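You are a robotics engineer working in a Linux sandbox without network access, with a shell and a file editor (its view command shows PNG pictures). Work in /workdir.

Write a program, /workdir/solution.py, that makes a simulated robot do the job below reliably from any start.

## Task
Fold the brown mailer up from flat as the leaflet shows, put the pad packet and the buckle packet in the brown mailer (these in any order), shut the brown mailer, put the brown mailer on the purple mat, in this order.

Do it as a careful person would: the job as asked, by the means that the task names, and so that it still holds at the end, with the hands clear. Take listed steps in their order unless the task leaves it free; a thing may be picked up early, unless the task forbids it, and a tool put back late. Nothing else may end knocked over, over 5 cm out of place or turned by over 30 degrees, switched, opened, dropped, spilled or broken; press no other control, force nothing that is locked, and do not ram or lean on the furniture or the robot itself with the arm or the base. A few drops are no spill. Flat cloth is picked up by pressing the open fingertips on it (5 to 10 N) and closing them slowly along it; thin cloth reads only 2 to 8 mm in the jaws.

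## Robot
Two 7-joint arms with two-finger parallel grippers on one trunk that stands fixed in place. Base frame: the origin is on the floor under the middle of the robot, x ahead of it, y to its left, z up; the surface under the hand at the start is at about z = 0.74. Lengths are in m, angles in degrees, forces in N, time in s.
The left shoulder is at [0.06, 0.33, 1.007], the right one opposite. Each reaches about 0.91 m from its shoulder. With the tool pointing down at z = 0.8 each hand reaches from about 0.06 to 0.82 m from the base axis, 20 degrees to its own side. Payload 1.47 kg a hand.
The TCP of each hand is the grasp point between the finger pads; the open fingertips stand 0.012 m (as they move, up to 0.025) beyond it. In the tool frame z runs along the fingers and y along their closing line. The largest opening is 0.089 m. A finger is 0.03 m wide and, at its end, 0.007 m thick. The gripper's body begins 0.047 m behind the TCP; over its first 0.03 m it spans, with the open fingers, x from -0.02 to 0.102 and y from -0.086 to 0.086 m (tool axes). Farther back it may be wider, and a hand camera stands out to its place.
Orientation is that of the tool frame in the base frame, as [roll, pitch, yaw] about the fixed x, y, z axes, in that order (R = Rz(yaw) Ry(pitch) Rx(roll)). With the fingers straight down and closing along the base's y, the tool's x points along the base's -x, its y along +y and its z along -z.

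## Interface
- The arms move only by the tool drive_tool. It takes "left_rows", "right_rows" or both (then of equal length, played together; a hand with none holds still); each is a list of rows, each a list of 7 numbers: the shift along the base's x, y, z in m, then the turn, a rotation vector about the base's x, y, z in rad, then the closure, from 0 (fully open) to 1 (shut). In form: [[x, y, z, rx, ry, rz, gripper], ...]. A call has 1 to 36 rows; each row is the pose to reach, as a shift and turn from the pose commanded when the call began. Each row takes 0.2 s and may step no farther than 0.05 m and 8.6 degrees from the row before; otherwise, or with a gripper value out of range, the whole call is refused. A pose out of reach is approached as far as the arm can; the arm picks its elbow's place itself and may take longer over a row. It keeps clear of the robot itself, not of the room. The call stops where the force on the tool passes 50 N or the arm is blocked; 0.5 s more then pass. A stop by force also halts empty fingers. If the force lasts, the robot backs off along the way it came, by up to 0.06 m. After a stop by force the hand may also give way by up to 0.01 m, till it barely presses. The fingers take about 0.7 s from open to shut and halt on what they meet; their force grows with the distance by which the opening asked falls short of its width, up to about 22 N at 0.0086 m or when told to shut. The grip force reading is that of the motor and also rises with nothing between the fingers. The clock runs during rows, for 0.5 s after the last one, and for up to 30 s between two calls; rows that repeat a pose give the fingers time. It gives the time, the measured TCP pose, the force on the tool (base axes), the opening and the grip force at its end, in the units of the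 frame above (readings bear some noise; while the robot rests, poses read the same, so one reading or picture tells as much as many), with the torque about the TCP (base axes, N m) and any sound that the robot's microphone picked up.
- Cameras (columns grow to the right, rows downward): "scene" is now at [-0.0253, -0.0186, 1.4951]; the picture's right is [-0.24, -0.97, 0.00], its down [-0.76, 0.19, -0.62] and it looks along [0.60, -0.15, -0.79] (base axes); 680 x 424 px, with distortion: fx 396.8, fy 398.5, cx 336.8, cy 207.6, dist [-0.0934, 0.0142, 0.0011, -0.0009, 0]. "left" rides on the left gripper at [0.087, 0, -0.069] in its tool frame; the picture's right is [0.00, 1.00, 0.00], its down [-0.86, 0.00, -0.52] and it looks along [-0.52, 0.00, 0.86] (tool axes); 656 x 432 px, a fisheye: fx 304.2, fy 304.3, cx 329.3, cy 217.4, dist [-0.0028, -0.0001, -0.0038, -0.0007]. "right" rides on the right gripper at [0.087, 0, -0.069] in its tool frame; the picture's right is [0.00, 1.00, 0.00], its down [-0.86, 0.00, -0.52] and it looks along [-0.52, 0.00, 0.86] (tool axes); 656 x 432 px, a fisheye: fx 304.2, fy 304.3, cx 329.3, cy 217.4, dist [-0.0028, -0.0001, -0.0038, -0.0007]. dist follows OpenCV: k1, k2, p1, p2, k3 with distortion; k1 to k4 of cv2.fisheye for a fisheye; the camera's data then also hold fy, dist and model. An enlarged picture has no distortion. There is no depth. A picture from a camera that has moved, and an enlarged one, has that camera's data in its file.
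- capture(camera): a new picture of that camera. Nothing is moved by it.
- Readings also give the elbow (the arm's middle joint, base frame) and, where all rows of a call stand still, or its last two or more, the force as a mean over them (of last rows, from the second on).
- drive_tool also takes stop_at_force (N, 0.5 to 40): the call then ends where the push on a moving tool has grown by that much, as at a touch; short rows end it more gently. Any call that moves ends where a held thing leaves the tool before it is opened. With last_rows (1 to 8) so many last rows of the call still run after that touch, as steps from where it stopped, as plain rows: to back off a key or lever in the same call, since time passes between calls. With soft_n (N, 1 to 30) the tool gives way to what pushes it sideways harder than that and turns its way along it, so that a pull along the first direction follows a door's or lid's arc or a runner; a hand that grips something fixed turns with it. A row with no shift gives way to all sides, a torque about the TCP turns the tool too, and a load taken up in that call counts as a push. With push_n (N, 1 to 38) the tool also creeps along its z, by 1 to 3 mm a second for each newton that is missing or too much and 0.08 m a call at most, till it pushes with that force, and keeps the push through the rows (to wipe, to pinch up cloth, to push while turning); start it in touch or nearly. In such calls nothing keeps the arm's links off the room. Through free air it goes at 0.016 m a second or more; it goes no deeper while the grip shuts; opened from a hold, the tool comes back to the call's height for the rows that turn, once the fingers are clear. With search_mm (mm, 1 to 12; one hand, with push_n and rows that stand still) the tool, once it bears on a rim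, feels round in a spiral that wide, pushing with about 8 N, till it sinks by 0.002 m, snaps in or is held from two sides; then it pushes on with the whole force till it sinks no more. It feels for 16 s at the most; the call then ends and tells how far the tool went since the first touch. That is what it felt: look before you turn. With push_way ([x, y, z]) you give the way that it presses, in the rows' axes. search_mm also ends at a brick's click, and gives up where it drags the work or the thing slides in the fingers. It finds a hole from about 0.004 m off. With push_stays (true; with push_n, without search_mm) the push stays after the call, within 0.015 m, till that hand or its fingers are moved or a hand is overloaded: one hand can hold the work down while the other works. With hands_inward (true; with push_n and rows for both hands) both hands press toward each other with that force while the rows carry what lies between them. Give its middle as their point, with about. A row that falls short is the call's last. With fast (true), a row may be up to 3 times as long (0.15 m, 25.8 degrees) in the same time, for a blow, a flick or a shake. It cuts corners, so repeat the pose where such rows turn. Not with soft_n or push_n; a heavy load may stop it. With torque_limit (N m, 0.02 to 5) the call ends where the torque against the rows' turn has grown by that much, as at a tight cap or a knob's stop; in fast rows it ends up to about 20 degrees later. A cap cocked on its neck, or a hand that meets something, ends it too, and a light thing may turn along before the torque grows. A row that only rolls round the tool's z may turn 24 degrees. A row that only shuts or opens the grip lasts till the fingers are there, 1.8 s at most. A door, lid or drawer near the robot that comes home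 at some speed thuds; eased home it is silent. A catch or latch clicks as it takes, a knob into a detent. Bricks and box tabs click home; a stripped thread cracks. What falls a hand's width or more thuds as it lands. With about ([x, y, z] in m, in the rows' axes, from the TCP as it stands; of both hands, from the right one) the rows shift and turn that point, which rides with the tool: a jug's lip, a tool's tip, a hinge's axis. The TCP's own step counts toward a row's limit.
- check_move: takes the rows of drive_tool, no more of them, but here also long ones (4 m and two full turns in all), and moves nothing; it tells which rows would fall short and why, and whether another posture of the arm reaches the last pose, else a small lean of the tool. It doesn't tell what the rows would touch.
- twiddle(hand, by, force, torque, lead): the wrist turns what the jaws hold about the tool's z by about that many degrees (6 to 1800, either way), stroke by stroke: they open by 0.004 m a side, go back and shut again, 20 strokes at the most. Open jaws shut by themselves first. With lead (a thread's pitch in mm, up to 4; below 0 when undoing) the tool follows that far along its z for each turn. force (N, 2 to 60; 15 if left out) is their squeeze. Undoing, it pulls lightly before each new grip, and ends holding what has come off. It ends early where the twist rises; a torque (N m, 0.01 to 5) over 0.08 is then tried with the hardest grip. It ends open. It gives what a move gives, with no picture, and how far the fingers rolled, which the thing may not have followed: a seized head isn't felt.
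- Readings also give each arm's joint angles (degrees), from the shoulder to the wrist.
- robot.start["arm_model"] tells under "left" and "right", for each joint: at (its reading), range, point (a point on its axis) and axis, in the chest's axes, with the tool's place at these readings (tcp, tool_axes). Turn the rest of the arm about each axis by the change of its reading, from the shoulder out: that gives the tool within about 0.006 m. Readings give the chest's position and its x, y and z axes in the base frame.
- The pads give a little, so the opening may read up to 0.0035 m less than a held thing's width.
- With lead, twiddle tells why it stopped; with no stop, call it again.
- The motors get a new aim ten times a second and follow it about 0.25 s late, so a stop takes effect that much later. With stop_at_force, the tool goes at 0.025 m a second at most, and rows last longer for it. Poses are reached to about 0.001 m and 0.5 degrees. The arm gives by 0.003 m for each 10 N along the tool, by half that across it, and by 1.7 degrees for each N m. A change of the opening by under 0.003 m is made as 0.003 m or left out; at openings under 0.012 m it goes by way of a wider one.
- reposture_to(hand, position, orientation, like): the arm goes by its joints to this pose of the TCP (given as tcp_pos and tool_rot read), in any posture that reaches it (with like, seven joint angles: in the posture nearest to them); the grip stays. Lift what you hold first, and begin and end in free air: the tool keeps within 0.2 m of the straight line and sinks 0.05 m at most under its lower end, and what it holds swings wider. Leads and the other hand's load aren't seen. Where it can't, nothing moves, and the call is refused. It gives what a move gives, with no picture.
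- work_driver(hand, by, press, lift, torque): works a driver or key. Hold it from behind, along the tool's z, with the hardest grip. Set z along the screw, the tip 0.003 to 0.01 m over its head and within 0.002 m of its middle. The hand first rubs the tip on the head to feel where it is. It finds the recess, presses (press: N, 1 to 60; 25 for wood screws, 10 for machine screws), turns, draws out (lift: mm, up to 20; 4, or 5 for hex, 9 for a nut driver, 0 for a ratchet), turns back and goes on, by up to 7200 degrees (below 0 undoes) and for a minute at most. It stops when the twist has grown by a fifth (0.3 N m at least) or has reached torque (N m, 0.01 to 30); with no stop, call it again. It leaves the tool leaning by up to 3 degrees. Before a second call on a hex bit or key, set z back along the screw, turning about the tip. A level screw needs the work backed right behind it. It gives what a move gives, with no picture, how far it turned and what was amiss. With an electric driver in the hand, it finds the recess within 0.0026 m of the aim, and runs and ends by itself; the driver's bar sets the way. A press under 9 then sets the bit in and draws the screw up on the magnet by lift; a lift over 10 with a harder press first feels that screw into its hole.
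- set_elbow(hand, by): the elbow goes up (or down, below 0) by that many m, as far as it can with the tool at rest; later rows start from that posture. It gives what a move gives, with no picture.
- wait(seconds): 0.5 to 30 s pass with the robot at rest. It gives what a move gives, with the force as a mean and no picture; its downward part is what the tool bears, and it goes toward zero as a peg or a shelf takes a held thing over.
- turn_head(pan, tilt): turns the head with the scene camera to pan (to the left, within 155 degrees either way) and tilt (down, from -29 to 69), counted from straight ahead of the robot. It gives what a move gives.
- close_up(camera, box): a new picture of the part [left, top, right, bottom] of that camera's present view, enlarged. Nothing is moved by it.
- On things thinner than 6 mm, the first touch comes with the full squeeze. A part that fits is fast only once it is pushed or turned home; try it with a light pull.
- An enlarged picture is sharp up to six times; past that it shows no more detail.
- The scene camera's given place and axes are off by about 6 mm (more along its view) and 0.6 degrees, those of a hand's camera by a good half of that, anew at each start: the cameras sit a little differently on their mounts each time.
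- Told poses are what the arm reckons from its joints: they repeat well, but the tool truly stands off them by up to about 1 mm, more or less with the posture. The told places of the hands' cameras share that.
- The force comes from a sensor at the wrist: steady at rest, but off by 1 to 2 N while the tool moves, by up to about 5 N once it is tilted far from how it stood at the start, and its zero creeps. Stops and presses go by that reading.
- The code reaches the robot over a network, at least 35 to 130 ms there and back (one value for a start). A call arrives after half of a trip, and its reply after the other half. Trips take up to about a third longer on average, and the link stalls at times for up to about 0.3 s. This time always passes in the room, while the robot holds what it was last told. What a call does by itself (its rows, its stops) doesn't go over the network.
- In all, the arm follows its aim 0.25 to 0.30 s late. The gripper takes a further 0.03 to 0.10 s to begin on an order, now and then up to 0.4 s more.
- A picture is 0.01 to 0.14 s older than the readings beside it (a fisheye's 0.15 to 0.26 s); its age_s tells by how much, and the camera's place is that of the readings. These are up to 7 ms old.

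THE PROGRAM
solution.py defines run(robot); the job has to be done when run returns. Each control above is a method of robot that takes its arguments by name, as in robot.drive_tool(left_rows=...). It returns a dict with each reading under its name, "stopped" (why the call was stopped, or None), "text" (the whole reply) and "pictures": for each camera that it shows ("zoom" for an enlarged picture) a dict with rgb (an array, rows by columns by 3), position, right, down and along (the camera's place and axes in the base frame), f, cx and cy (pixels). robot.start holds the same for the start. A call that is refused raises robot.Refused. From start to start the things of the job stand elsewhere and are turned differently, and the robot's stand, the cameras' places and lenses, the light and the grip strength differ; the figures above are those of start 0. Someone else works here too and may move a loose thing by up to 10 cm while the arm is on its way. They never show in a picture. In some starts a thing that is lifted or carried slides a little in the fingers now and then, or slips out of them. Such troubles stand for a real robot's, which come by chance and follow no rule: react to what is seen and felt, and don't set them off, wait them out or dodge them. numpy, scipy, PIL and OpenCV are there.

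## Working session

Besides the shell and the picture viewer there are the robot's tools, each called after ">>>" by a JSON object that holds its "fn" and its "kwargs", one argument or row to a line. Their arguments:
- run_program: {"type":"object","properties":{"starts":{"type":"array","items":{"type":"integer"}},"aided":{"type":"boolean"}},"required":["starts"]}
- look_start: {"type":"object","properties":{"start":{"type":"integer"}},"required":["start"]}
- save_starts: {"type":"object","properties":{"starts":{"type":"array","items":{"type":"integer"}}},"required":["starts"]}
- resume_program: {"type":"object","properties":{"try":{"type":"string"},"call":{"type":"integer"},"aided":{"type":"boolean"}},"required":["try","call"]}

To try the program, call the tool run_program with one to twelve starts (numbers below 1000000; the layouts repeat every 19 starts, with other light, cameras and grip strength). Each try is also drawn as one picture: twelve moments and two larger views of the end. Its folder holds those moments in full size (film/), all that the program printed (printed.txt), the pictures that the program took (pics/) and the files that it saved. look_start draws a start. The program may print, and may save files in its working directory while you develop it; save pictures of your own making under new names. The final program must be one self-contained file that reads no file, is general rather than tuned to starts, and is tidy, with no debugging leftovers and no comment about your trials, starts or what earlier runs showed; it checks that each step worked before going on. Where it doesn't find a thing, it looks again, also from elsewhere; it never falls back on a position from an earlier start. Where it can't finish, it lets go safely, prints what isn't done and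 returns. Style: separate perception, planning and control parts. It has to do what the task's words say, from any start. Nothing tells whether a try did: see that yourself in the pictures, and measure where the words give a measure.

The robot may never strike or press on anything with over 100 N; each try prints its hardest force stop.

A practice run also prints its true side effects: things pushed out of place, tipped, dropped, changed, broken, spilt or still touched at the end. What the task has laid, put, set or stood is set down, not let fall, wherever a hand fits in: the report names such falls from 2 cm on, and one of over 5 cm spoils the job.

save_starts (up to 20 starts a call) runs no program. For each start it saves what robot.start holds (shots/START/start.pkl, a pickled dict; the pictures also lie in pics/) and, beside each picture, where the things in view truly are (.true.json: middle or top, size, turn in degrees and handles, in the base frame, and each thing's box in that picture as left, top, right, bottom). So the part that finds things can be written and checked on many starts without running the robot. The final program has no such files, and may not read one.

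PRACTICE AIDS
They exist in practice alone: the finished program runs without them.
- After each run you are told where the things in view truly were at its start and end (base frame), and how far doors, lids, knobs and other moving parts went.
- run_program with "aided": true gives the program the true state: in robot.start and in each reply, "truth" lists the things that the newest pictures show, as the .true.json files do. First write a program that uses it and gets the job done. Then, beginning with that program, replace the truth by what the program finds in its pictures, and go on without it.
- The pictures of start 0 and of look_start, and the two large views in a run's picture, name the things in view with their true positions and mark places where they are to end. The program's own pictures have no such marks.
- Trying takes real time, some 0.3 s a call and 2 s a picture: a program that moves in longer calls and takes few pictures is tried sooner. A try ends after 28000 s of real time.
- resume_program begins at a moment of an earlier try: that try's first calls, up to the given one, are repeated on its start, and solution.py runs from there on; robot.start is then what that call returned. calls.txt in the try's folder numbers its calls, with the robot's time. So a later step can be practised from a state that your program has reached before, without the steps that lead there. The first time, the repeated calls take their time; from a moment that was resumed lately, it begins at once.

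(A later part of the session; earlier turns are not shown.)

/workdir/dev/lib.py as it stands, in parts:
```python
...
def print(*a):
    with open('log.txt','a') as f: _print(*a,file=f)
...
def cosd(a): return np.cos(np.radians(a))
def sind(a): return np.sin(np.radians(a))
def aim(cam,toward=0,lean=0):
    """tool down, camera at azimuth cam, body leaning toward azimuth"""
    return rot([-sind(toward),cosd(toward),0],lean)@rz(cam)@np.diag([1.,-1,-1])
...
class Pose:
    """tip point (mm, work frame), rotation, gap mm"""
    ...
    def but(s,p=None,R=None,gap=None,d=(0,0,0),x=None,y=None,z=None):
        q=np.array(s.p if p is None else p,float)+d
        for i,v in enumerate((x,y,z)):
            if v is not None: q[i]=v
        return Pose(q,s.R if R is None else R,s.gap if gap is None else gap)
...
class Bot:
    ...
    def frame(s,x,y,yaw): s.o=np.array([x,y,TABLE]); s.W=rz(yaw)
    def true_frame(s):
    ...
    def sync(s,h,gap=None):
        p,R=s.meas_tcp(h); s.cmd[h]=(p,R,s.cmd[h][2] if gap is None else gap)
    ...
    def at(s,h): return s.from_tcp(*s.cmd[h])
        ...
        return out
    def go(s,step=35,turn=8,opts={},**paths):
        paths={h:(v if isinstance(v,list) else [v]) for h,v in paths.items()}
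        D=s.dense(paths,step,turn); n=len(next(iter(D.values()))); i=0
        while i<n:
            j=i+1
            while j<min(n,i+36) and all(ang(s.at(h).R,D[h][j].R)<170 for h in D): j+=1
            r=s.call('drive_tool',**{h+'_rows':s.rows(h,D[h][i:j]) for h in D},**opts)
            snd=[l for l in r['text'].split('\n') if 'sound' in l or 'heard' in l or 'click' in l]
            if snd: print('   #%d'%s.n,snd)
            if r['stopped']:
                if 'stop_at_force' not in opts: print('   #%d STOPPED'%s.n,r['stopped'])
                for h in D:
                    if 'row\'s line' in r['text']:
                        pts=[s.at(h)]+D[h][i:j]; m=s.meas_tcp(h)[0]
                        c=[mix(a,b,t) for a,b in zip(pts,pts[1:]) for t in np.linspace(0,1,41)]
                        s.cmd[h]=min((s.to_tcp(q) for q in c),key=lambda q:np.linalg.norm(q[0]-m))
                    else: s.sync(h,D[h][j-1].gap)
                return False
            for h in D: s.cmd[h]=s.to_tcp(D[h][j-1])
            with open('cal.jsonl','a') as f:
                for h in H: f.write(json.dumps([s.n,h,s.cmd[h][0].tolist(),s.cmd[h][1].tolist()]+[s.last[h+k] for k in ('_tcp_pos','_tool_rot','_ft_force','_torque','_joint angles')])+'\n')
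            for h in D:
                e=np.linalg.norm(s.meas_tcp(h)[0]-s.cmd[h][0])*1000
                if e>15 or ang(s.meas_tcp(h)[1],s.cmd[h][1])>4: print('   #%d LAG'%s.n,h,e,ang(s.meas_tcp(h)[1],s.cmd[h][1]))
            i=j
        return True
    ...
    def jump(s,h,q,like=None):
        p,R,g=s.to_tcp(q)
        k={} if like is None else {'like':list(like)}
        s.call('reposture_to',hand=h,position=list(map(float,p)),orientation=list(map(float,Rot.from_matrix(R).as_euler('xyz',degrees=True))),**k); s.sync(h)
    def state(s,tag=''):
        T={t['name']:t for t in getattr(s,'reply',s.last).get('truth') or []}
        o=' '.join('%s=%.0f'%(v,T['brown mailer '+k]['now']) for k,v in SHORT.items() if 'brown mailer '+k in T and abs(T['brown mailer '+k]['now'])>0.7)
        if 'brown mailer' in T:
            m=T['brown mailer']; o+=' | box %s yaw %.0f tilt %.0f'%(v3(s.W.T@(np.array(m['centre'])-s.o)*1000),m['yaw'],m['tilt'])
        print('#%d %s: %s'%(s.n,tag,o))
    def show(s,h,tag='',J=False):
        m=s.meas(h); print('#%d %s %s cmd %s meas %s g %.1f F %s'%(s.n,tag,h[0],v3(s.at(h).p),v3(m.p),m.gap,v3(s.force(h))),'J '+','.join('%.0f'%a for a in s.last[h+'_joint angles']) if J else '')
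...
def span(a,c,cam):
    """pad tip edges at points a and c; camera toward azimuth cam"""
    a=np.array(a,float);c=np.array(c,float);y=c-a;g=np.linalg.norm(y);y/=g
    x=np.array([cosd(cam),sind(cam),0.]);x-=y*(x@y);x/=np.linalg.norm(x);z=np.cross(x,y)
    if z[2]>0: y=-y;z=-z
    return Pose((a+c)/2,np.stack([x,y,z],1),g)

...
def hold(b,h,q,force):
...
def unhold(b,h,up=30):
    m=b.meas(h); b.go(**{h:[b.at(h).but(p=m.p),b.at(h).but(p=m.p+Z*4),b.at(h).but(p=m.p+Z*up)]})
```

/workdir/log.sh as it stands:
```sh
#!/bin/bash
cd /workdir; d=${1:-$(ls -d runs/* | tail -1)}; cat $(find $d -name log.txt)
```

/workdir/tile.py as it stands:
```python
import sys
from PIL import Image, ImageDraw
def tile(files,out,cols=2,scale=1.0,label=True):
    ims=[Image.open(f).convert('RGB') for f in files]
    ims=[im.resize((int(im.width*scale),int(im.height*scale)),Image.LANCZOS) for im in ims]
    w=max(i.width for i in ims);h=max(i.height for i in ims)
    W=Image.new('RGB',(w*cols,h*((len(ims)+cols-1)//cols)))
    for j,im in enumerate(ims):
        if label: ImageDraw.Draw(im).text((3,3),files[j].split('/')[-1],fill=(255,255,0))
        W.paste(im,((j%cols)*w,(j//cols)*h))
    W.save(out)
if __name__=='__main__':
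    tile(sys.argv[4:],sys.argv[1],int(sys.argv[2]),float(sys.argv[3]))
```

```bash
cd /workdir; python3 tile.py pics/t.png 3 0.7 runs/002_start1/pics/00[1-9]_zoom.png; cat runs/015_start10/log.txt; cat runs/012_start10/log.txt; cat runs/016_start10/log.txt
```

```text
frame 0.4949 0.0206 -103.74
#2 rel: F=42 B=-0 LFe=0 LBe=0 RFe=0 RBe=0 Lo=0 Lt=-0 Ro=0 Rt=-0 Ri=-0 | box -0.2,-1.0,2.0 yaw -104 tilt 0
frame 0.4940 0.0210 -103.63
#6  l cmd -30.0,28.0,-5.0 meas -28.2,30.1,5.3 g 0.0 F -0.3,-7.4,19.9 J 57,47,-48,109,83,74,131
frame 0.4952 0.0206 -103.77
#7  r cmd 25.0,-65.4,48.5 meas 25.2,-65.8,48.0 g 0.0 F 0.4,-2.4,-1.4 
#7 92: F=89 B=0 lid=-0 LFe=0 LBe=0 RFe=0 Lo=0 Lt=-0 Li=-0 Ro=0 Lw=0 | box -0.1,2.9,1.0 yaw -103 tilt 0
#8  r cmd 25.0,-65.4,48.5 meas 25.2,-65.4,48.1 g 0.0 F 0.5,-2.2,-1.3 
#8 : F=89 B=0 lid=-0 LFe=0 LBe=0 RFe=0 Lo=0 Lt=-0 Li=-0 Ro=0 Lw=0 | box 0.7,4.1,1.0 yaw -103 tilt 0
#9 rel: F=51 B=0 lid=-0 LFe=0 LBe=0 RFe=0 RBe=0 Lo=0 Lt=-0 Li=-0 Lw=0 | box 0.7,4.1,1.0 yaw -103 tilt 0
#10  r cmd 25.0,-50.8,46.2 meas 24.5,-51.2,46.4 g 0.0 F 0.4,-2.7,1.3 
#10 110: F=106 B=0 lid=-0 LFe=0 LBe=0 RFe=0 Lo=0 Lt=-0 Li=-0 Ro=0 Lw=0 | box 0.7,4.1,1.0 yaw -103 tilt 0
#11 rel: F=56 B=0 lid=-0 LFe=0 LBe=0 RFe=0 RBe=0 Lo=0 Lt=-0 Li=-0 Lw=0 | box 0.7,4.1,1.0 yaw -103 tilt 0
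#12  r cmd 25.0,-50.8,46.2 meas 24.5,-51.3,46.5 g 0.0 F -0.4,-2.4,1.9 
#12 110: F=106 B=0 lid=-0 LFe=0 LBe=0 RFe=0 Lo=0 Lt=-0 Li=-0 Ro=0 Lw=0 | box 0.7,4.1,1.0 yaw -103 tilt 0
#13  r cmd 25.0,-50.8,46.2 meas 24.9,-51.5,46.2 g 0.0 F -0.5,-1.8,1.8 
#13 : F=105 B=0 lid=-0 LFe=0 LBe=0 RFe=0 Lo=0 Lt=-0 Li=-0 Ro=0 Lw=0 | box 0.7,4.1,1.0 yaw -103 tilt 0
#14 rel: F=61 B=0 lid=-0 LFe=0 LBe=0 RFe=0 RBe=0 Lo=0 Lt=-0 Li=-0 Lw=0 | box 0.7,4.1,1.0 yaw -103 tilt 0
#15  r cmd 25.0,-36.4,38.5 meas 24.1,-36.0,40.1 g 0.0 F 0.2,-1.7,2.8 
#15 130: F=126 B=0 lid=-0 LFe=0 LBe=0 RFe=0 Lo=0 Lt=-0 Li=-0 Ro=0 Lw=0 | box 0.7,4.1,1.0 yaw -103 tilt 0
#16 rel: F=67 B=0 lid=-0 LFe=0 LBe=0 RFe=0 RBe=0 Lo=0 Lt=-0 Li=-0 Lw=0 | box 0.7,4.1,1.0 yaw -103 tilt 0
#17  r cmd 25.0,-36.4,38.5 meas 24.6,-36.1,39.3 g 0.0 F -1.2,-1.5,2.5 
#17 130: F=126 B=0 lid=-0 LFe=0 LBe=0 RFe=0 Lo=0 Lt=-0 Li=-0 Ro=0 Lw=0 | box 0.7,4.1,1.0 yaw -103 tilt 0
#18  r cmd 25.0,-36.4,38.5 meas 24.9,-36.3,39.1 g 0.0 F -0.4,-1.2,2.2 
#18 : F=126 B=0 lid=-0 LFe=0 LBe=0 RFe=0 Lo=0 Lt=-0 Li=-0 Ro=0 Lw=0 | box 0.7,4.1,1.0 yaw -103 tilt 0
#19 rel: F=73 B=0 lid=-0 LFe=0 LBe=0 RFe=0 RBe=0 Lo=0 Lt=-0 Li=-0 Lw=0 | box 0.7,4.1,1.0 yaw -103 tilt 0
#20  r cmd 25.0,-36.4,38.5 meas 24.7,-36.5,39.6 g 0.0 F -0.4,-1.2,2.6 
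#20 130: F=126 B=0 lid=-0 LFe=0 LBe=0 RFe=0 Lo=0 Lt=-0 Li=-0 Ro=0 Lw=0 | box 0.7,4.1,1.0 yaw -103 tilt 0
#21  r cmd 25.0,-36.4,38.5 meas 24.8,-37.0,39.4 g 0.0 F -0.1,-0.5,2.5 
#21 : F=125 B=0 lid=-0 LFe=0 LBe=0 RFe=0 Lo=0 Lt=-0 Li=-0 Ro=0 Lw=0 | box 0.7,4.1,1.0 yaw -102 tilt 0
#22 rel: F=74 B=0 lid=-0 LFe=0 LBe=0 RFe=0 RBe=0 Lo=0 Lt=-0 Li=-0 Lw=0 | box 0.7,4.1,1.0 yaw -102 tilt 0
#23  r cmd 25.0,-25.5,26.3 meas 24.1,-26.2,29.9 g 0.0 F 2.5,-5.5,9.1 
#23 150: F=142 B=0 lid=-0 LFe=-16 LBe=0 RFe=-16 Lo=0 Lt=-0 Li=-0 Ro=0 Rt=-0 | box 0.7,4.1,1.0 yaw -102 tilt 0
#24  r cmd 25.0,-25.5,26.3 meas 23.8,-25.8,29.3 g 0.0 F 1.4,-3.8,7.1 
#24 : F=144 B=0 lid=-0 LFe=-20 LBe=0 RFe=-20 Lo=0 Lt=-0 Li=-0 Ro=0 Rt=-0 | box 0.7,4.1,1.0 yaw -102 tilt 0
#25 rel: F=85 B=0 lid=-0 LFe=-7 LBe=0 RFe=-7 RBe=0 Lo=0 Lt=-0 Li=-0 Lw=0 | box 0.7,4.1,1.0 yaw -102 tilt 0
#26  r cmd 25.0,-20.5,15.1 meas 23.5,-22.3,23.1 g 0.0 F 5.2,-8.0,17.0 
#26 165: F=152 B=0 lid=-0 LFe=-43 LBe=0 RFe=-43 Lo=0 Lt=-0 Li=-0 Ro=0 Rt=-0 | box -0.6,4.8,1.0 yaw -102 tilt 0
#27  r cmd 25.0,-20.5,15.1 meas 23.5,-20.2,18.9 g 0.0 F 0.9,-2.8,8.3 
#27 : F=158 B=0 lid=-0 LFe=-69 LBe=0 RFe=-69 RBe=0 Lo=0 Lt=-0 Ro=0 Rt=-0 | box -0.6,4.8,1.0 yaw -102 tilt 0
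#28 rel: F=94 B=0 lid=-0 LFe=-38 LBe=0 RFe=-38 RBe=0 Lo=0 Lt=-0 Li=-0 Lw=0 | box -0.6,4.8,1.0 yaw -102 tilt 0
#29  r cmd 25.0,-18.6,4.6 meas 23.9,-19.6,15.8 g 0.0 F 8.8,-9.9,24.7 
#29 178: F=162 B=0 lid=-0 LFe=-79 LBe=0 RFe=-79 RBe=0 Lo=0 Lt=-0 Ro=0 Rt=-0 | box -0.6,4.8,1.0 yaw -102 tilt 0
#30  r cmd 25.0,-18.6,4.6 meas 23.6,-19.2,15.8 g 0.0 F 8.1,-9.4,24.2 
#30 : F=162 B=0 lid=-0 LFe=-79 LBe=0 RFe=-79 RBe=0 Lo=0 Lt=-0 Ro=0 Rt=-0 | box -0.6,4.8,1.0 yaw -102 tilt 0
#31 rel: F=97 B=0 lid=-0 LFe=-45 LBe=0 RFe=-45 RBe=0 Lo=0 Lt=-0 Li=-0 Lw=0 | box -0.6,4.8,1.0 yaw -102 tilt 0
#32 15s: F=97 B=0 lid=-0 LFe=-45 LBe=0 RFe=-45 RBe=0 Lo=0 Lt=-0 Li=-0 Lw=0 | box -0.6,4.8,1.0 yaw -102 tilt 0
#33  r cmd 25.0,-67.0,48.5 meas 25.0,-67.5,47.9 g 0.0 F 0.2,0.1,0.1 
#33 90: F=97 B=0 lid=-0 LFe=-45 LBe=0 RFe=-45 Lo=0 Lt=-0 Li=-0 Ro=0 Lw=0 | box -0.6,4.8,1.0 yaw -102 tilt 0
frame 0.4826 0.0187 -103.18
#2  r cmd 30.0,-80.2,-9.8 meas 29.5,-80.7,0.7 g 69.6 F 8.9,-4.6,22.2 
#2 : F=0 B=0 LFe=0 LBe=0 RFe=0 RBe=0 Lo=0 Lt=-0 Ro=0 Rt=-0 Ri=-0 | box -0.4,0.4,1.0 yaw -103 tilt 0
   grip 8.9 torque -449.7,-228.6,50.0 z axis -0.1,2.4,-57.2
   #3 LAG right 12.26356937785456 1.3834949569125936
#3  r cmd 30.0,-73.2,-9.8 meas 26.3,-79.2,1.1 g 55.2 F 4.1,-11.0,21.9 
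#3 : F=0 B=-0 LFe=0 LBe=0 RFe=0 RBe=0 Lo=0 Lt=-0 Ro=0 Rt=-0 Ri=-0 | box -2.8,1.9,1.0 yaw -103 tilt 0
   grip 9.9 torque -729.2,-263.2,0.0 z axis -0.2,2.5,-57.2
#5  r cmd 30.0,-73.2,-8.1 meas 25.4,-74.0,1.0 g 55.6 F 0.1,-5.5,15.5 
#5 : F=0 B=-0 LFe=0 LBe=0 RFe=0 RBe=0 Lo=0 Lt=-0 Ro=0 Rt=-0 Ri=-0 | box -3.9,6.7,2.0 yaw -103 tilt 0
   grip 11.2 torque 307.3,-215.6,-60.0 z axis -0.4,1.2,-57.3
#6  r cmd 30.0,-72.9,-5.6 meas 25.4,-72.7,3.8 g 55.2 F 1.8,-4.4,16.1 
#6 : F=6 B=-0 LFe=0 LBe=0 RFe=0 RBe=0 Lo=0 Lt=-0 Ro=0 Rt=-0 Ri=-0 | box -3.4,8.9,1.0 yaw -103 tilt 0
   grip 11.2 torque 440.2,-81.8,-40.0 z axis -0.3,-3.9,-57.2
#7  r cmd 30.0,-70.0,2.3 meas 25.2,-69.0,12.8 g 54.8 F 1.9,-4.9,19.6 
#7 : F=24 B=-0 LFe=0 LBe=0 RFe=0 RBe=0 Lo=0 Lt=-0 Ro=0 Rt=-0 Ri=-0 | box -3.6,9.9,1.0 yaw -103 tilt 0
   grip 16.0 torque 474.0,-94.4,180.0 z axis -0.3,-22.3,-52.8
   #8 LAG right 12.638488306795338 1.1305319221201213
#8  r cmd 30.0,-66.2,7.2 meas 25.3,-65.4,19.5 g 54.8 F 0.9,-5.2,23.3 
#8 : F=39 B=-0 LFe=0 LBe=0 RFe=0 RBe=0 Lo=0 Lt=-0 Ro=0 Rt=-0 Ri=-0 | box -3.6,9.9,1.0 yaw -103 tilt 0
   grip 15.4 torque 251.3,-64.4,120.0 z axis -0.2,-34.8,-45.5
#10  r cmd 30.0,-74.0,22.7 meas 29.2,-74.0,23.6 g 73.6 F 0.2,0.7,2.6 
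#10 rel: F=15 B=0 LFe=0 LBe=0 RFe=0 RBe=0 Lo=0 Lt=-0 Ro=0 Rt=-0 Ri=-0 | box -0.3,4.5,1.0 yaw -103 tilt 0
#11 : F=15 B=-0 LFe=0 LBe=0 RFe=0 RBe=0 Lo=0 Lt=-0 Ro=0 Rt=-0 Ri=-0 | box -0.5,5.5,2.0 yaw -103 tilt 0
#12  r cmd 30.0,-70.7,17.4 meas 30.0,-70.1,17.9 g 5.6 F 0.1,0.5,3.6 
#12 : F=23 B=0 LFe=0 LBe=0 RFe=0 RBe=0 Lo=0 Lt=-0 Ro=0 Rt=-0 Ri=-0 | box -0.0,25.1,1.0 yaw -103 tilt 0
#13  r cmd 30.0,-64.0,23.0 meas 29.0,-64.0,24.4 g 6.7 F -0.7,-1.1,4.6 
#13 60: F=32 B=0 LFe=0 LBe=0 RFe=0 RBe=0 Lo=0 Lt=-0 Ro=0 Rt=-0 Ri=-0 | box -0.9,29.0,1.0 yaw -103 tilt 0
[-0.29, -0.2, -0.07]
#14 rel: F=16 B=0 LFe=0 RFe=0 RBe=0 Lo=0 Lt=-0 Li=-0 Ro=0 Rt=-0 Ri=-0 | box 1.4,36.7,2.0 yaw -103 tilt 0
#15 4s: F=16 B=0 LFe=0 RFe=0 RBe=0 Lo=0 Lt=-0 Li=-0 Ro=0 Rt=-0 Ri=-0 | box 1.4,36.7,2.0 yaw -103 tilt 0
#17  r cmd 30.0,-51.5,26.3 meas 29.9,-51.4,26.1 g 0.0 F -0.1,0.4,0.0 
#17 90: F=15 B=-0 LFe=0 LBe=0 RFe=0 RBe=0 Lo=0 Lt=-0 Ro=0 Rt=-0 Ri=-0 | box 1.2,37.7,1.0 yaw -103 tilt 0
[0.01, 0.06, 0.01]
#18 rel: F=15 B=-0 LFe=0 LBe=0 RFe=0 RBe=0 Lo=0 Lt=-0 Ro=0 Rt=-0 Ri=-0 | box 1.2,37.7,1.0 yaw -103 tilt 0
#19 4s: F=15 B=-0 LFe=0 LBe=0 RFe=0 RBe=0 Lo=0 Lt=-0 Ro=0 Rt=-0 Ri=-0 | box 1.2,37.7,1.0 yaw -103 tilt 0
#21  r cmd 30.0,-39.0,23.0 meas 29.7,-38.7,23.2 g 0.0 F -0.2,0.3,-0.3 
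#21 120: F=15 B=-0 LFe=0 LBe=0 RFe=0 RBe=0 Lo=0 Lt=-0 Ro=0 Rt=-0 Ri=-0 | box 1.2,37.7,1.0 yaw -103 tilt 0
[-0.02, 0.08, 0.01]
#22 rel: F=15 B=-0 LFe=0 LBe=0 RFe=0 RBe=0 Lo=0 Lt=-0 Ro=0 Rt=-0 Ri=-0 | box 1.2,37.7,1.0 yaw -103 tilt 0
#23 4s: F=15 B=-0 LFe=0 LBe=0 RFe=0 RBe=0 Lo=0 Lt=-0 Ro=0 Rt=-0 Ri=-0 | box 1.2,37.7,1.0 yaw -103 tilt 0
#25  r cmd 30.0,-32.3,17.4 meas 29.9,-31.7,17.2 g 0.0 F -0.2,0.4,-0.4 
#25 140: F=15 B=-0 LFe=0 LBe=0 RFe=0 RBe=0 Lo=0 Lt=-0 Ro=0 Rt=-0 Ri=-0 | box 1.2,37.7,1.0 yaw -103 tilt 0
[-0.02, 0.1, 0.01]
#26 rel: F=13 B=-0 LFe=0 LBe=0 RFe=0 RBe=0 Lo=0 Lt=-0 Ro=0 Rt=-0 Ri=-0 | box 1.9,38.9,2.0 yaw -103 tilt 0
#27 4s: F=13 B=-0 LFe=0 LBe=0 RFe=0 RBe=0 Lo=0 Lt=-0 Ro=0 Rt=-0 Ri=-0 | box 1.9,38.9,2.0 yaw -103 tilt 0
#30 : F=13 B=-0 LFe=0 LBe=0 RFe=0 RBe=0 Lo=0 Lt=-0 Ro=0 Rt=-0 Ri=-0 | box 1.9,38.9,2.0 yaw -103 tilt 0
#31 20s: F=13 B=-0 LFe=0 LBe=0 RFe=0 RBe=0 Lo=0 Lt=-0 Ro=0 Rt=-0 Ri=-0 | box 1.9,38.9,2.0 yaw -103 tilt 0
frame 0.4826 0.0187 -103.18
#2 hold r cmd 0.7,9.7,-2.6 meas -1.2,10.2,2.4 g 89.2 F 0.3,-1.1,8.2 J 43,34,-5,108,4,38,-111
#3 drag r cmd 0.7,9.7,-2.6 meas -1.4,11.3,1.9 g 89.5 F -0.1,0.1,7.2 
   #4 STOPPED stopped in row 3 (right hand): the held thing left the tool; the commanded pose is now the measured one
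#4 :  | box -12.0,2.0,2.0 yaw -101 tilt 0
frame 0.4823 0.0124 -100.76
#6 down r cmd 32.0,-68.8,-7.8 meas 31.9,-69.0,0.6 g 89.2 F 6.7,-3.8,16.4 J 58,23,-14,128,9,28,-42
#7 squeeze r cmd 32.0,-68.8,-7.8 meas 29.8,-70.3,1.2 g 75.6 F 4.3,-6.1,17.3 
12.1
   #8 STOPPED stopped in row 6 (right hand): the held thing left the tool; the commanded pose is now the measured one
#8  r cmd 29.1,-63.6,7.4 meas 29.1,-63.6,7.3 g 70.3 F 0.8,-0.4,2.3 
#8 0.3:  | box -2.4,4.3,1.0 yaw -101 tilt 0
#9  r cmd 32.0,-54.5,20.9 meas 32.7,-54.1,21.3 g 60.7 F 0.9,0.8,2.6 J 31,45,-3,87,27,84,-63
#9 0.1:  | box -0.2,-2.4,1.0 yaw -101 tilt 0
#10 rel:  | box -1.5,4.5,1.0 yaw -101 tilt 0
frame 0.4866 0.0125 -100.86
```

View /workdir/pics/t.png

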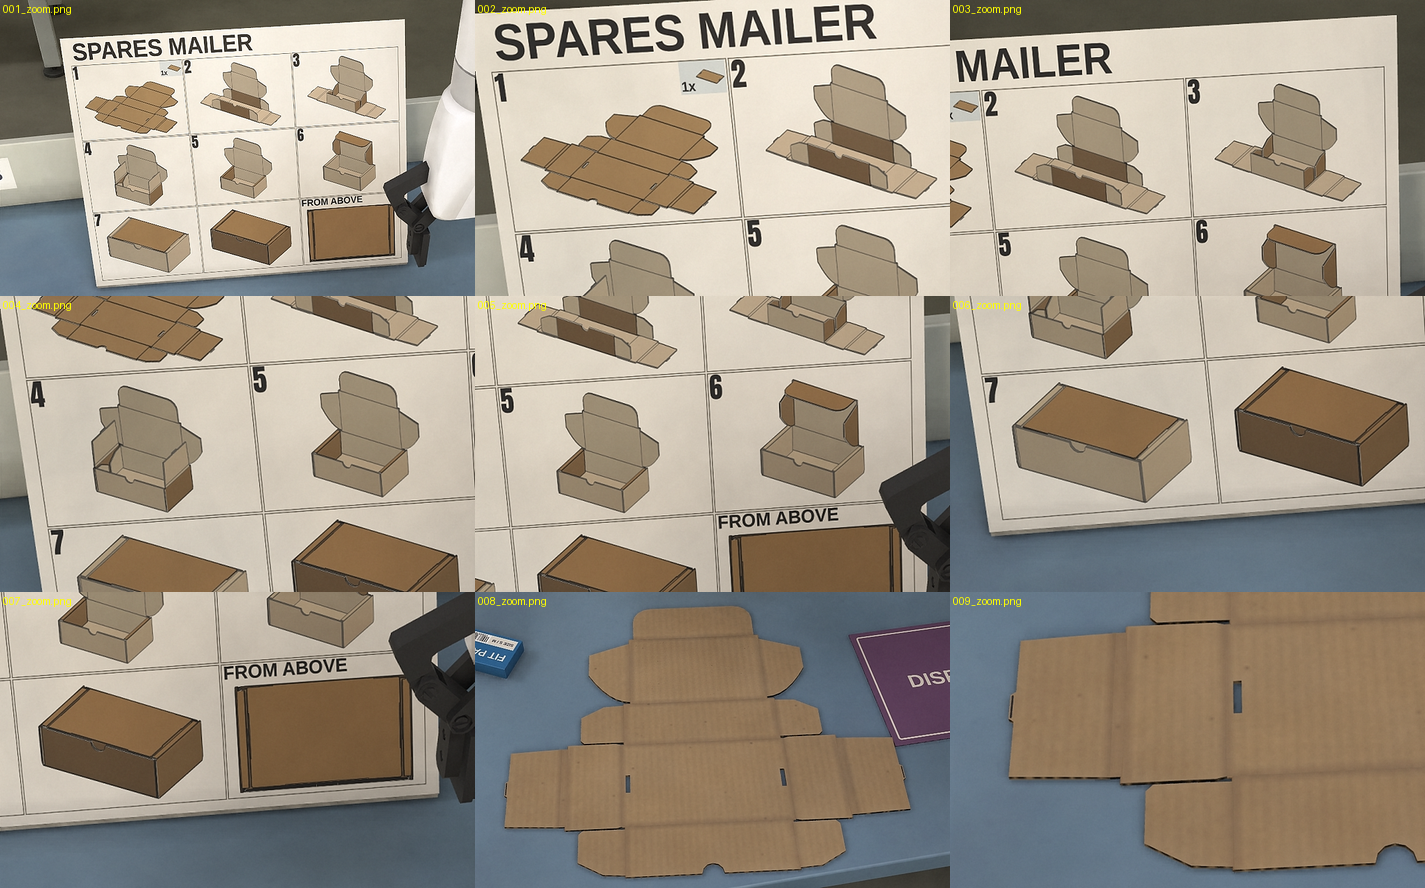

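```bash
cd /workdir/dev; python3 - <<'E'
import re
s=open('lib.py').read()
s=s.replace("""            if r['stopped']:
                if 'stop_at_force' not in opts: print('   #%d STOPPED'%s.n,r['stopped'])
""","""            if r['stopped'] and 'left the tool' in r['stopped'] and not holding:
                import re
                k=int(re.search(r'row (\\d+)',r['stopped']).group(1)) if 'row ' in r['stopped'] else j-i
                print('   #%d (left the tool, row %d)'%(s.n,k))
                for h in D: s.sync(h,D[h][i+k-1].gap)
                i+=k-1
                continue
            if r['stopped']:
                if 'stop_at_force' not in opts: print('   #%d STOPPED'%s.n,r['stopped'])
""").replace("def go(s,step=35,turn=8,opts={},**paths):","def go(s,step=35,turn=8,opts={},holding=False,**paths):")
open('lib.py','w').write(s)
E
cat > r.py <<'E'
def run(robot):
    b=Bot(robot); b.true_frame()
    print({h:[j['range'] for j in robot.start['arm_model'][h]['joints']] if 'joints' in robot.start['arm_model'][h] else robot.start['arm_model'][h] for h in H})
    L=Pose((-175,0,3),aim(-90),0); R=Pose((175,0,3),aim(-90),0)
    b.go(left=[L.but(z=100),L.but(z=8)],right=[R.but(z=100),R.but(z=8)])
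    for z,(x,y,yaw) in ((1,(0.52,0.05,-80)),(-3,(0.50,0.0,-110)),(-7,(0.48,0.02,-90))):
        b.go(left=[L.but(z=z)]*2,right=[R.but(z=z)]*2,step=4); b.show('left'); b.show('right')
        b.frame(x,y,yaw); b.go(left=L.but(z=z),right=R.but(z=z),step=10,turn=4); b.show('left'); b.show('right'); b.state()
        b.go(left=L.but(z=10),right=R.but(z=10)); b.true_frame()
        b.go(left=L.but(z=10),right=R.but(z=10))
    b.go(left=L.but(z=60,x=-250))
    for Rr in (aim(-90),aim(-90,0,25),aim(-90,-90,20)):
        q=Pose((0,30,3),Rr,0)
        hold(b,'right',q,10)
        b.go(right=b.at('right').but(d=(40,0,0)),step=10); b.show('right'); b.state()
        b.go(right=b.at('right').but(d=(-40,0,0)),step=10); b.show('right'); b.state()
        unhold(b,'right'); b.true_frame()
E
./mk r.py
```

```text
(no output)
```

>>> {"fn": "run_program", "kwargs": {
  "starts": [10],
  "aided": true
}}

```text
start 10: the program ran to its end; ended at 52 s after 32 calls; force stops 0; side effects: none; picture: runs/017_start10/film.png
truly, at the start (base frame, m): brown mailer middle [0.483, 0.019, 0.741], turned -103.0 degrees; pad packet middle [0.728, 0.32, 0.748], turned -75.0 degrees; brown mailer inside top [0.486, 0.018, 0.743], turned -103.0 degrees; buckle packet middle [0.71, 0.427, 0.748], turned -177.0 degrees; purple mat top [0.57, -0.35, 0.742], turned -90.0 degrees; brown mailer right wall top middle [0.449, -0.126, 0.741], turned to -0.0 degrees (shut 90.0, open 0.0); brown mailer right outer wall middle [0.456, -0.095, 0.741], turned to -0.0 degrees (shut 90.0, open 0.0); brown mailer right inner wall middle [0.441, -0.156, 0.741], turned to -0.0 degrees (shut 90.0, open 0.0); brown mailer right front ear middle [0.382, -0.068, 0.741], turned to -0.0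 degrees (shut 90.0, open 0.0); brown mailer right back ear middle [0.535, -0.104, 0.741], turned to 0.0 degrees (shut 90.0, open 0.0); brown mailer front wall middle [0.405, 0.037, 0.741], turned to 0.0 degrees (shut 90.0, open 0.0); brown mailer back wall middle [0.561, 0.0, 0.741], turned to -0.0 degrees (shut 90.0, open 0.0); brown mailer right lid wing middle [0.615, -0.113, 0.741], turned to 0.0 degrees (shut 90.0, open 0.0); lamp box middle [0.46, 0.771, 0.761], turned -3.0 degrees; brown mailer lid middle [0.637, -0.017, 0.741], turned to -0.0 degrees (shut 90.0, open 0.0); pad box middle [0.46, 0.859, 0.756], turned -2.0 degrees
truly, at the end (base frame, m): brown mailer middle [0.501, 0.021, 0.742], turned -93.0 degrees; pad packet middle [0.728, 0.32, 0.748], turned -75.0 degrees; brown mailer inside top [0.505, 0.021, 0.743], turned -93.0 degrees; buckle packet middle [0.71, 0.427, 0.748], turned -177.0 degrees; purple mat top [0.57, -0.35, 0.742], turned -90.0 degrees; brown mailer back wall middle [0.581, 0.017, 0.741], turned to 0.0 degrees (shut 90.0, open 0.0); brown mailer left inner wall middle [0.511, 0.201, 0.742], turned to 0.2 degrees (shut 90.0, open 0.0); brown mailer front wall middle [0.421, 0.026, 0.742], turned to 0.1 degrees (shut 90.0, open 0.0); brown mailer left wall top middle [0.509, 0.17, 0.742], turned to -0.2 degrees (shut 90.0, open 0.0); brown mailer right outer wall middle [0.495, -0.096, 0.742], turned to 0.1 degrees (shut 90.0, open 0.0); brown mailer left outer wall middle [0.507, 0.138, 0.742], turned to 0.1 degrees (shut 90.0, open 0.0); brown mailer right back ear middle [0.574, -0.09, 0.742], turned to 0.1 degrees (shut 90.0, open 0.0); brown mailer left back ear middle [0.585, 0.124, 0.742], turned to 0.3 degrees (shut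 90.0, open 0.0); brown mailer lid middle [0.659, 0.013, 0.742], turned to 0.0 degrees (shut 90.0, open 0.0); brown mailer right front ear middle [0.417, -0.082, 0.742], turned to 0.0 degrees (shut 90.0, open 0.0); brown mailer left front ear middle [0.428, 0.133, 0.742], turned to 0.0 degrees (shut 90.0, open 0.0)
truly, parts that move: brown mailer right wall top turns from 90 (shut) to 0 (open) degrees: -0 at the start, -0.3 to -0 on the way, -0.3 at the end; brown mailer right outer wall turns from 90 (shut) to 0 (open) degrees: -0 at the start, -0 to 0.2 on the way, 0.1 at the end; brown mailer right inner wall turns from 90 (shut) to 0 (open) degrees: -0 at the start, -0 to 0.4 on the way, 0.3 at the end; brown mailer right front ear turns from 90 (shut) to 0 (open) degrees: -0 at the start, -0 to -0 on the way, 0 at the end; brown mailer right back ear turns from 90 (shut) to 0 (open) degrees: 0 at the start, 0 to 0.1 on the way, 0.1 at the end; brown mailer front wall turns from 90 (shut) to 0 (open) degrees: 0 at the start, 0 to 0.1 on the way, 0.1 at the end; brown mailer back wall turns from 90 (shut) to 0 (open) degrees: -0 at the start, -0 to 0.1 on the way, 0 at the end; brown mailer right lid wing turns from 90 (shut) to 0 (open) degrees: 0 at the start, 0 to 0.1 on the way, 0.1 at the end
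```

```bash
cd /workdir; ./log.sh
```

```text
frame 0.4826 0.0187 -103.18
{'left': {'at': [-23.94, -15.49, -24.51, 127.98, -6.9, 66.32, 135.22], 'range': [[-175.0, 175.0], [-116.0, 118.0], [-175.0, 175.0], [-3.0, 181.0], [-175.0, 175.0], [-95.0, 178.0], [-175.0, 175.0]], 'point': [[0.06, 0.33, 0.0], [0.06, 0.33, 0.0], [-0.0115, 0.2983, 0.2824], [0.0217, 0.3368, 0.2951], [0.2594, 0.5865, 0.2281], [0.2594, 0.5865, 0.2281], [0.3133, 0.6401, 0.1311]], 'axis': [[0.0, 0.0, -1.0], [-0.4058, 0.914, 0.0], [0.244, 0.1083, -0.9637], [-0.7346, 0.6694, -0.1108], [-0.6492, -0.646, 0.4015], [-0.7056, 0.7087, -0.0007], [-0.0006, 0.0004, 1.0]], 'slides': [False, False, False, False, False, False, False], 'tcp': [0.3134, 0.64, -0.0187], 'tool_axes': [[-1.0, -0.0017, -0.0006], [-0.0017, 1.0, -0.0004], [0.0006, -0.0004, -1.0]]}, 'right': {'at': [36.16, -6.17, -7.29, 120.58, -0.89, 65.61, -150.77], 'range': [[-175.0, 175.0], [-116.0, 118.0], [-175.0, 175.0], [-3.0, 181.0], [-175.0, 175.0], [-95.0, 178.0], [-175.0, 175.0]], 'point': [[0.06, -0.33, 0.0], [0.06, -0.33, 0.0], [0.0346, -0.3486, 0.2913], [0.0803, -0.3234, 0.2969], [0.3808, -0.1563, 0.2257], [0.3808, -0.1563, 0.2257], [0.447, -0.1192, 0.1286]], 'axis': [[0.0, 0.0, 1.0], [-0.59, 0.8074, 0.0], [-0.0868, -0.0634, 0.9942], [-0.4834, 0.8753, 0.0136], [0.7941, 0.4451, -0.4139], [-0.4891, 0.8722, -0.0005], [-0.0007, -0.0009, -1.0]], 'slides': [False, False, False, False, False, False, False], 'tcp': [0.4469, -0.1194, -0.0212], 'tool_axes': [[-1.0, -0.0008, 0.0007], [-0.0008, 1.0, -0.0009], [-0.0007, -0.0009, -1.0]]}}
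#2  l cmd -175.0,0.0,1.0 meas -175.5,-0.3,2.5 g 0.0 F 0.7,-1.3,4.0 
#2  r cmd 175.0,0.0,1.0 meas 175.2,0.5,2.4 g 0.0 F 0.6,-1.0,3.3 
#3  l cmd -175.0,0.0,1.0 meas -174.1,0.5,2.7 g 0.0 F 2.7,1.7,5.1 
#3  r cmd 175.0,0.0,1.0 meas 174.3,-0.4,2.4 g 0.0 F -0.3,-2.4,5.9 
#3 :  | box 6.1,-11.2,2.0 yaw -87 tilt 0
frame 0.5100 0.0418 -86.60
#6  l cmd -175.0,-0.0,-3.0 meas -174.9,0.1,2.4 g 0.0 F 0.2,-4.7,13.4 
#6  r cmd 175.0,-0.0,-3.0 meas 174.9,0.3,2.2 g 0.0 F 1.5,-3.4,9.2 
#7  l cmd -175.0,0.0,-3.0 meas -177.0,-0.2,2.3 g 0.0 F -0.8,-3.1,10.7 
#7  r cmd 175.0,0.0,-3.0 meas 170.9,3.7,2.4 g 0.0 F -3.1,3.0,7.5 
#7 :  | box -11.2,4.4,2.0 yaw -106 tilt 0
frame 0.5074 0.0082 -106.14
#10  l cmd -175.0,0.0,-7.0 meas -175.2,0.8,2.1 g 0.0 F 1.6,-5.6,16.6 
#10  r cmd 175.0,0.0,-7.0 meas 174.5,1.0,2.2 g 0.0 F 5.3,-5.0,19.4 
#11  l cmd -175.0,-0.0,-7.0 meas -173.6,6.4,2.3 g 0.0 F 2.2,6.9,15.9 
#11  r cmd 175.0,0.0,-7.0 meas 172.2,1.4,2.2 g 0.0 F 0.5,-6.2,17.8 
#11 :  | box -1.0,10.0,2.0 yaw -93 tilt 0
frame 0.4887 0.0210 -92.98
#16 hold r cmd 0.0,29.9,-2.8 meas -0.8,31.0,2.2 g 0.0 F 1.5,-1.2,8.5 J 39,36,-2,102,2,42,-141
#17  r cmd 40.0,29.9,-2.8 meas 36.1,31.0,2.1 g 0.0 F -2.7,0.2,7.5 
#17 :  | box 23.0,1.5,1.0 yaw -92 tilt 0
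#18  r cmd 0.0,29.9,-2.8 meas 0.9,31.7,2.1 g 0.0 F 4.2,-0.7,11.0 
#18 :  | box 3.8,3.5,1.0 yaw -93 tilt 0
frame 0.4918 0.0174 -92.76
#23 hold r cmd 1.5,28.8,-2.7 meas 0.0,30.7,3.6 g 0.0 F -0.5,0.9,9.1 J 4,34,29,118,18,19,-167
#24  r cmd 41.5,28.8,-2.7 meas 36.6,30.1,3.5 g 0.0 F -3.6,0.4,9.9 
#24 :  | box 24.4,1.4,1.0 yaw -93 tilt 0
#25  r cmd 1.5,28.8,-2.7 meas 3.0,32.5,3.4 g 0.0 F 4.1,0.6,10.4 
#25 :  | box -3.8,5.0,1.0 yaw -93 tilt 0
frame 0.4970 0.0217 -93.28
#29 hold r cmd 1.0,29.5,1.1 meas -1.1,31.0,7.3 g 0.0 F 0.7,-1.0,9.3 J 40,30,-2,116,-34,22,-107
#30  r cmd 41.0,29.5,1.1 meas 35.6,30.2,7.5 g 0.0 F -2.3,-1.2,9.8 
#30 :  | box 23.7,1.3,1.0 yaw -93 tilt 0
#31  r cmd 1.0,29.5,1.1 meas 1.5,31.8,7.0 g 0.0 F 4.3,-1.1,11.9 
#31 :  | box 0.5,4.0,1.0 yaw -93 tilt 0
frame 0.5008 0.0210 -93.19
```

```bash
cd /workdir/dev
cat > r.py <<'E'
def run(robot):
    b=Bot(robot); b.true_frame()
    b.go(right=[Pose((120,-60,200),aim(a),70) for a in (-90,-180,-270,-360)]); b.show('right',J=1)
    b.jump('left',Pose((-50,25,120),aim(0,180,50),88.9),like=[40,20,-20,100,0,60,-60]); b.show('left',J=1)
    hold(b,'left',Pose((0,20,3),aim(0,180,52),50),28); b.true_frame()
    x=42
    def S(a,r,dz,lean):
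        c=np.array([x,-51.5-r*cosd(a),57*sind(a)+dz]); return span(c,c+70*np.array([0,cosd(lean),sind(lean)]),0)
    b.go(right=[S(0,63,60,4.5),S(0,63,6,4.5)]); b.show('right',J=1)
    for dz,it,lean in ((-2,3,5.5),(-2,5,5.5),(-2,8,5.5),(-1,6,4.5),(0,6,4.5),(0.7,6,4.5),(-4,8,7),(-2,6,10),(-2,6,15)):
        print('---',dz,it,lean)
        b.go(right=[S(0,61,4,lean)]+[S(0,61,dz,lean)]*2+[S(0,57-it,dz,lean)]*2,step=4); b.show('right')
        b.go(right=[S(a,57-it,dz,lean) for a in np.linspace(0,7-dz,6)]); b.show('right'); b.state()
        b.go(right=[S(2,57-it,0,lean),S(2,63,0,lean)]); b.true_frame()
E
./mk r.py
```

```text
(no output)
```

>>> {"fn": "run_program", "kwargs": {
  "starts": [10],
  "aided": true
}}

```text
start 10: the program ran to its end; ended at 69 s after 35 calls; force stops 0; side effects: spares box is still touched; picture: runs/018_start10/film.png
truly, at the start (base frame, m): brown mailer middle [0.483, 0.019, 0.741], turned -103.0 degrees; pad packet middle [0.728, 0.32, 0.748], turned -75.0 degrees; brown mailer inside top [0.486, 0.018, 0.743], turned -103.0 degrees; buckle packet middle [0.71, 0.427, 0.748], turned -177.0 degrees; purple mat top [0.57, -0.35, 0.742], turned -90.0 degrees; brown mailer right wall top middle [0.449, -0.126, 0.741], turned to -0.0 degrees (shut 90.0, open 0.0); brown mailer right outer wall middle [0.456, -0.095, 0.741], turned to -0.0 degrees (shut 90.0, open 0.0); brown mailer right inner wall middle [0.441, -0.156, 0.741], turned to -0.0 degrees (shut 90.0, open 0.0); brown mailer right front ear middle [0.382, -0.068, 0.741], turned to -0.0 degrees (shut 90.0, open 0.0); brown mailer right back ear middle [0.535, -0.104, 0.741], turned to 0.0 degrees (shut 90.0, open 0.0); brown mailer front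 wall middle [0.405, 0.037, 0.741], turned to 0.0 degrees (shut 90.0, open 0.0); brown mailer back wall middle [0.561, 0.0, 0.741], turned to -0.0 degrees (shut 90.0, open 0.0); brown mailer right lid wing middle [0.615, -0.113, 0.741], turned to 0.0 degrees (shut 90.0, open 0.0); lamp box middle [0.46, 0.771, 0.761], turned -3.0 degrees; brown mailer lid middle [0.637, -0.017, 0.741], turned to -0.0 degrees (shut 90.0, open 0.0); pad box middle [0.46, 0.859, 0.756], turned -2.0 degrees
truly, at the end (base frame, m): brown mailer middle [0.485, 0.018, 0.741], turned -102.0 degrees; pad packet middle [0.728, 0.32, 0.748], turned -75.0 degrees; brown mailer inside top [0.489, 0.017, 0.743], turned -102.0 degrees; buckle packet middle [0.71, 0.427, 0.748], turned -177.0 degrees; brown mailer front wall middle [0.407, 0.035, 0.742], turned to 1.3 degrees (shut 90.0, open 0.0); brown mailer back wall middle [0.563, 0.001, 0.742], turned to 0.1 degrees (shut 90.0, open 0.0); brown mailer right front ear middle [0.385, -0.07, 0.742], turned to 0.0 degrees (shut 90.0, open 0.0); brown mailer left outer wall middle [0.51, 0.132, 0.742], turned to 0.1 degrees (shut 90.0, open 0.0); brown mailer left back ear middle [0.585, 0.106, 0.742], turned to 0.0 degrees (shut 90.0, open 0.0); brown mailer right outer wall middle [0.459, -0.096, 0.742], turned to 0.0 degrees (shut 90.0, open 0.0); brown mailer left wall top middle [0.517, 0.164, 0.742], turned to -0.0 degrees (shut 90.0, open 0.0); brown mailer left front ear middle [0.431, 0.14, 0.742], turned to 0.0 degrees (shut 90.0, open 0.0); brown mailer right wall top middle [0.453, -0.127, 0.742], turned to -0.0 degrees (shut 90.0, open 0.0); brown mailer right back ear middle [0.538, -0.104, 0.742], turned to 0.0 degrees (shut 90.0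, open 0.0); brown mailer lid middle [0.639, -0.016, 0.742], turned to 0.0 degrees (shut 90.0, open 0.0); brown mailer left lid wing middle [0.661, 0.079, 0.742], turned to 0.0 degrees (shut 90.0, open 0.0)
truly, parts that move: brown mailer right wall top turns from 90 (shut) to 0 (open) degrees: -0 at the start, -0 to -0 on the way, -0 at the end; brown mailer right outer wall turns from 90 (shut) to 0 (open) degrees: -0 at the start, -0 to -0 on the way, 0 at the end; brown mailer right inner wall turns from 90 (shut) to 0 (open) degrees: -0 at the start, -0 to -0 on the way, -0 at the end; brown mailer right front ear turns from 90 (shut) to 0 (open) degrees: -0 at the start, -0 to -0 on the way, 0 at the end; brown mailer right back ear turns from 90 (shut) to 0 (open) degrees: 0 at the start, 0 to 0 on the way, 0 at the end; brown mailer front wall turns from 90 (shut) to 0 (open) degrees: 0 at the start, 0 to 6.7 on the way, 1.3 at the end; brown mailer back wall turns from 90 (shut) to 0 (open) degrees: -0 at the start, -0 to 0.1 on the way, 0.1 at the end; brown mailer right lid wing turns from 90 (shut) to 0 (open) degrees: 0 at the start, 0 to 0 on the way, 0 at the end
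```

```bash
cd /workdir; ./log.sh
```

```text
frame 0.4826 0.0187 -103.18
#2  r cmd 120.0,-60.0,200.0 meas 119.7,-60.2,199.9 g 70.1 F -0.0,0.1,-0.1 J 16,-10,20,129,4,61,136
#3  l cmd -49.5,25.1,120.4 meas -49.5,25.1,120.4 g 88.8 F -0.3,-0.1,-0.4 J -19,25,34,116,47,53,-123
#7 hold l cmd -2.7,15.2,0.8 meas 0.0,19.9,14.2 g 50.8 F 0.2,-1.3,27.7 J -14,41,35,115,50,41,-132
frame 0.4826 0.0188 -103.24
#8  r cmd 42.0,-79.6,8.7 meas 42.0,-79.7,8.4 g 70.1 F -0.1,-0.2,-0.2 J 24,20,20,130,-21,30,165
--- -2 3 5.5
#9  r cmd 42.0,-70.7,1.4 meas 40.8,-72.9,3.2 g 71.2 F 0.7,-3.6,4.6 
#10  r cmd 42.0,-70.0,10.3 meas 41.0,-72.8,9.1 g 70.8 F -1.4,-3.3,-1.5 
#10 : F=6 | box -0.3,0.3,1.0 yaw -103 tilt 0
frame 0.4828 0.0187 -103.11
--- -2 5 5.5
#12  r cmd 42.0,-68.7,1.4 meas 41.0,-72.7,3.4 g 72.0 F 1.4,-6.3,5.4 
#13  r cmd 42.0,-68.0,10.3 meas 41.3,-72.6,8.9 g 71.2 F -0.9,-6.1,-1.5 
#13 : F=7 | box -0.3,0.1,1.0 yaw -103 tilt 0
frame 0.4829 0.0187 -103.12
--- -2 8 5.5
#15  r cmd 42.0,-65.7,1.4 meas 41.1,-72.5,3.2 g 72.5 F 0.2,-9.2,4.4 
#16  r cmd 42.0,-65.1,10.3 meas 41.6,-71.5,8.7 g 71.6 F -0.2,-8.0,-1.0 
#16 : F=7 | box 0.4,1.2,1.0 yaw -103 tilt 0
frame 0.4836 0.0184 -102.90
--- -1 6 4.5
#18  r cmd 42.0,-67.6,1.7 meas 41.4,-72.6,2.4 g 71.6 F 0.3,-6.5,4.1 
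#19  r cmd 42.0,-67.1,9.7 meas 41.4,-72.3,7.8 g 71.2 F -1.2,-6.0,-1.3 
#19 : F=6 | box 0.3,0.5,1.0 yaw -103 tilt 0
frame 0.4837 0.0182 -102.80
--- 0 6 4.5
#21  r cmd 42.0,-67.6,2.7 meas 41.8,-72.6,2.8 g 71.6 F 0.0,-6.4,1.8 
#22  r cmd 42.0,-67.2,9.7 meas 41.7,-72.3,8.5 g 71.2 F -0.6,-6.8,-1.1 
#22 : F=6 | box 0.2,0.4,1.0 yaw -103 tilt 0
frame 0.4839 0.0182 -102.79
--- 0.7 6 4.5
#24  r cmd 42.0,-67.6,3.4 meas 41.9,-73.1,3.1 g 71.6 F -0.4,-6.4,0.2 
#25  r cmd 42.0,-67.3,9.7 meas 42.0,-72.5,8.4 g 71.2 F -0.5,-6.6,-1.3 
#25 : F=6 | box 0.2,0.1,1.0 yaw -103 tilt 0
frame 0.4839 0.0182 -102.79
--- -4 8 7
#27  r cmd 42.0,-65.8,0.3 meas 40.7,-72.1,3.9 g 72.7 F 2.3,-9.0,9.2 
#28  r cmd 42.0,-64.9,11.1 meas 40.9,-71.6,9.1 g 71.6 F -1.6,-8.3,-1.0 
#28 : F=6 | box 0.2,0.1,1.0 yaw -103 tilt 0
frame 0.4845 0.0181 -102.50
--- -2 6 10
#30  r cmd 42.0,-68.0,4.1 meas 40.9,-72.7,6.5 g 72.0 F 0.7,-6.8,6.1 
#31  r cmd 42.0,-67.4,13.0 meas 40.9,-72.5,11.6 g 71.2 F -2.2,-6.3,-1.2 
#31 : F=6 | box -0.0,0.5,1.0 yaw -102 tilt 0
frame 0.4848 0.0180 -102.42
--- -2 6 15
#33  r cmd 42.0,-68.7,7.1 meas 40.7,-73.3,9.8 g 72.0 F 0.6,-7.0,7.7 
#34  r cmd 42.0,-68.1,16.0 meas 41.0,-73.3,15.2 g 71.6 F -2.1,-6.3,-1.1 
#34 : F=6 | box -0.0,0.2,1.0 yaw -102 tilt 0
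frame 0.4848 0.0180 -102.42
```

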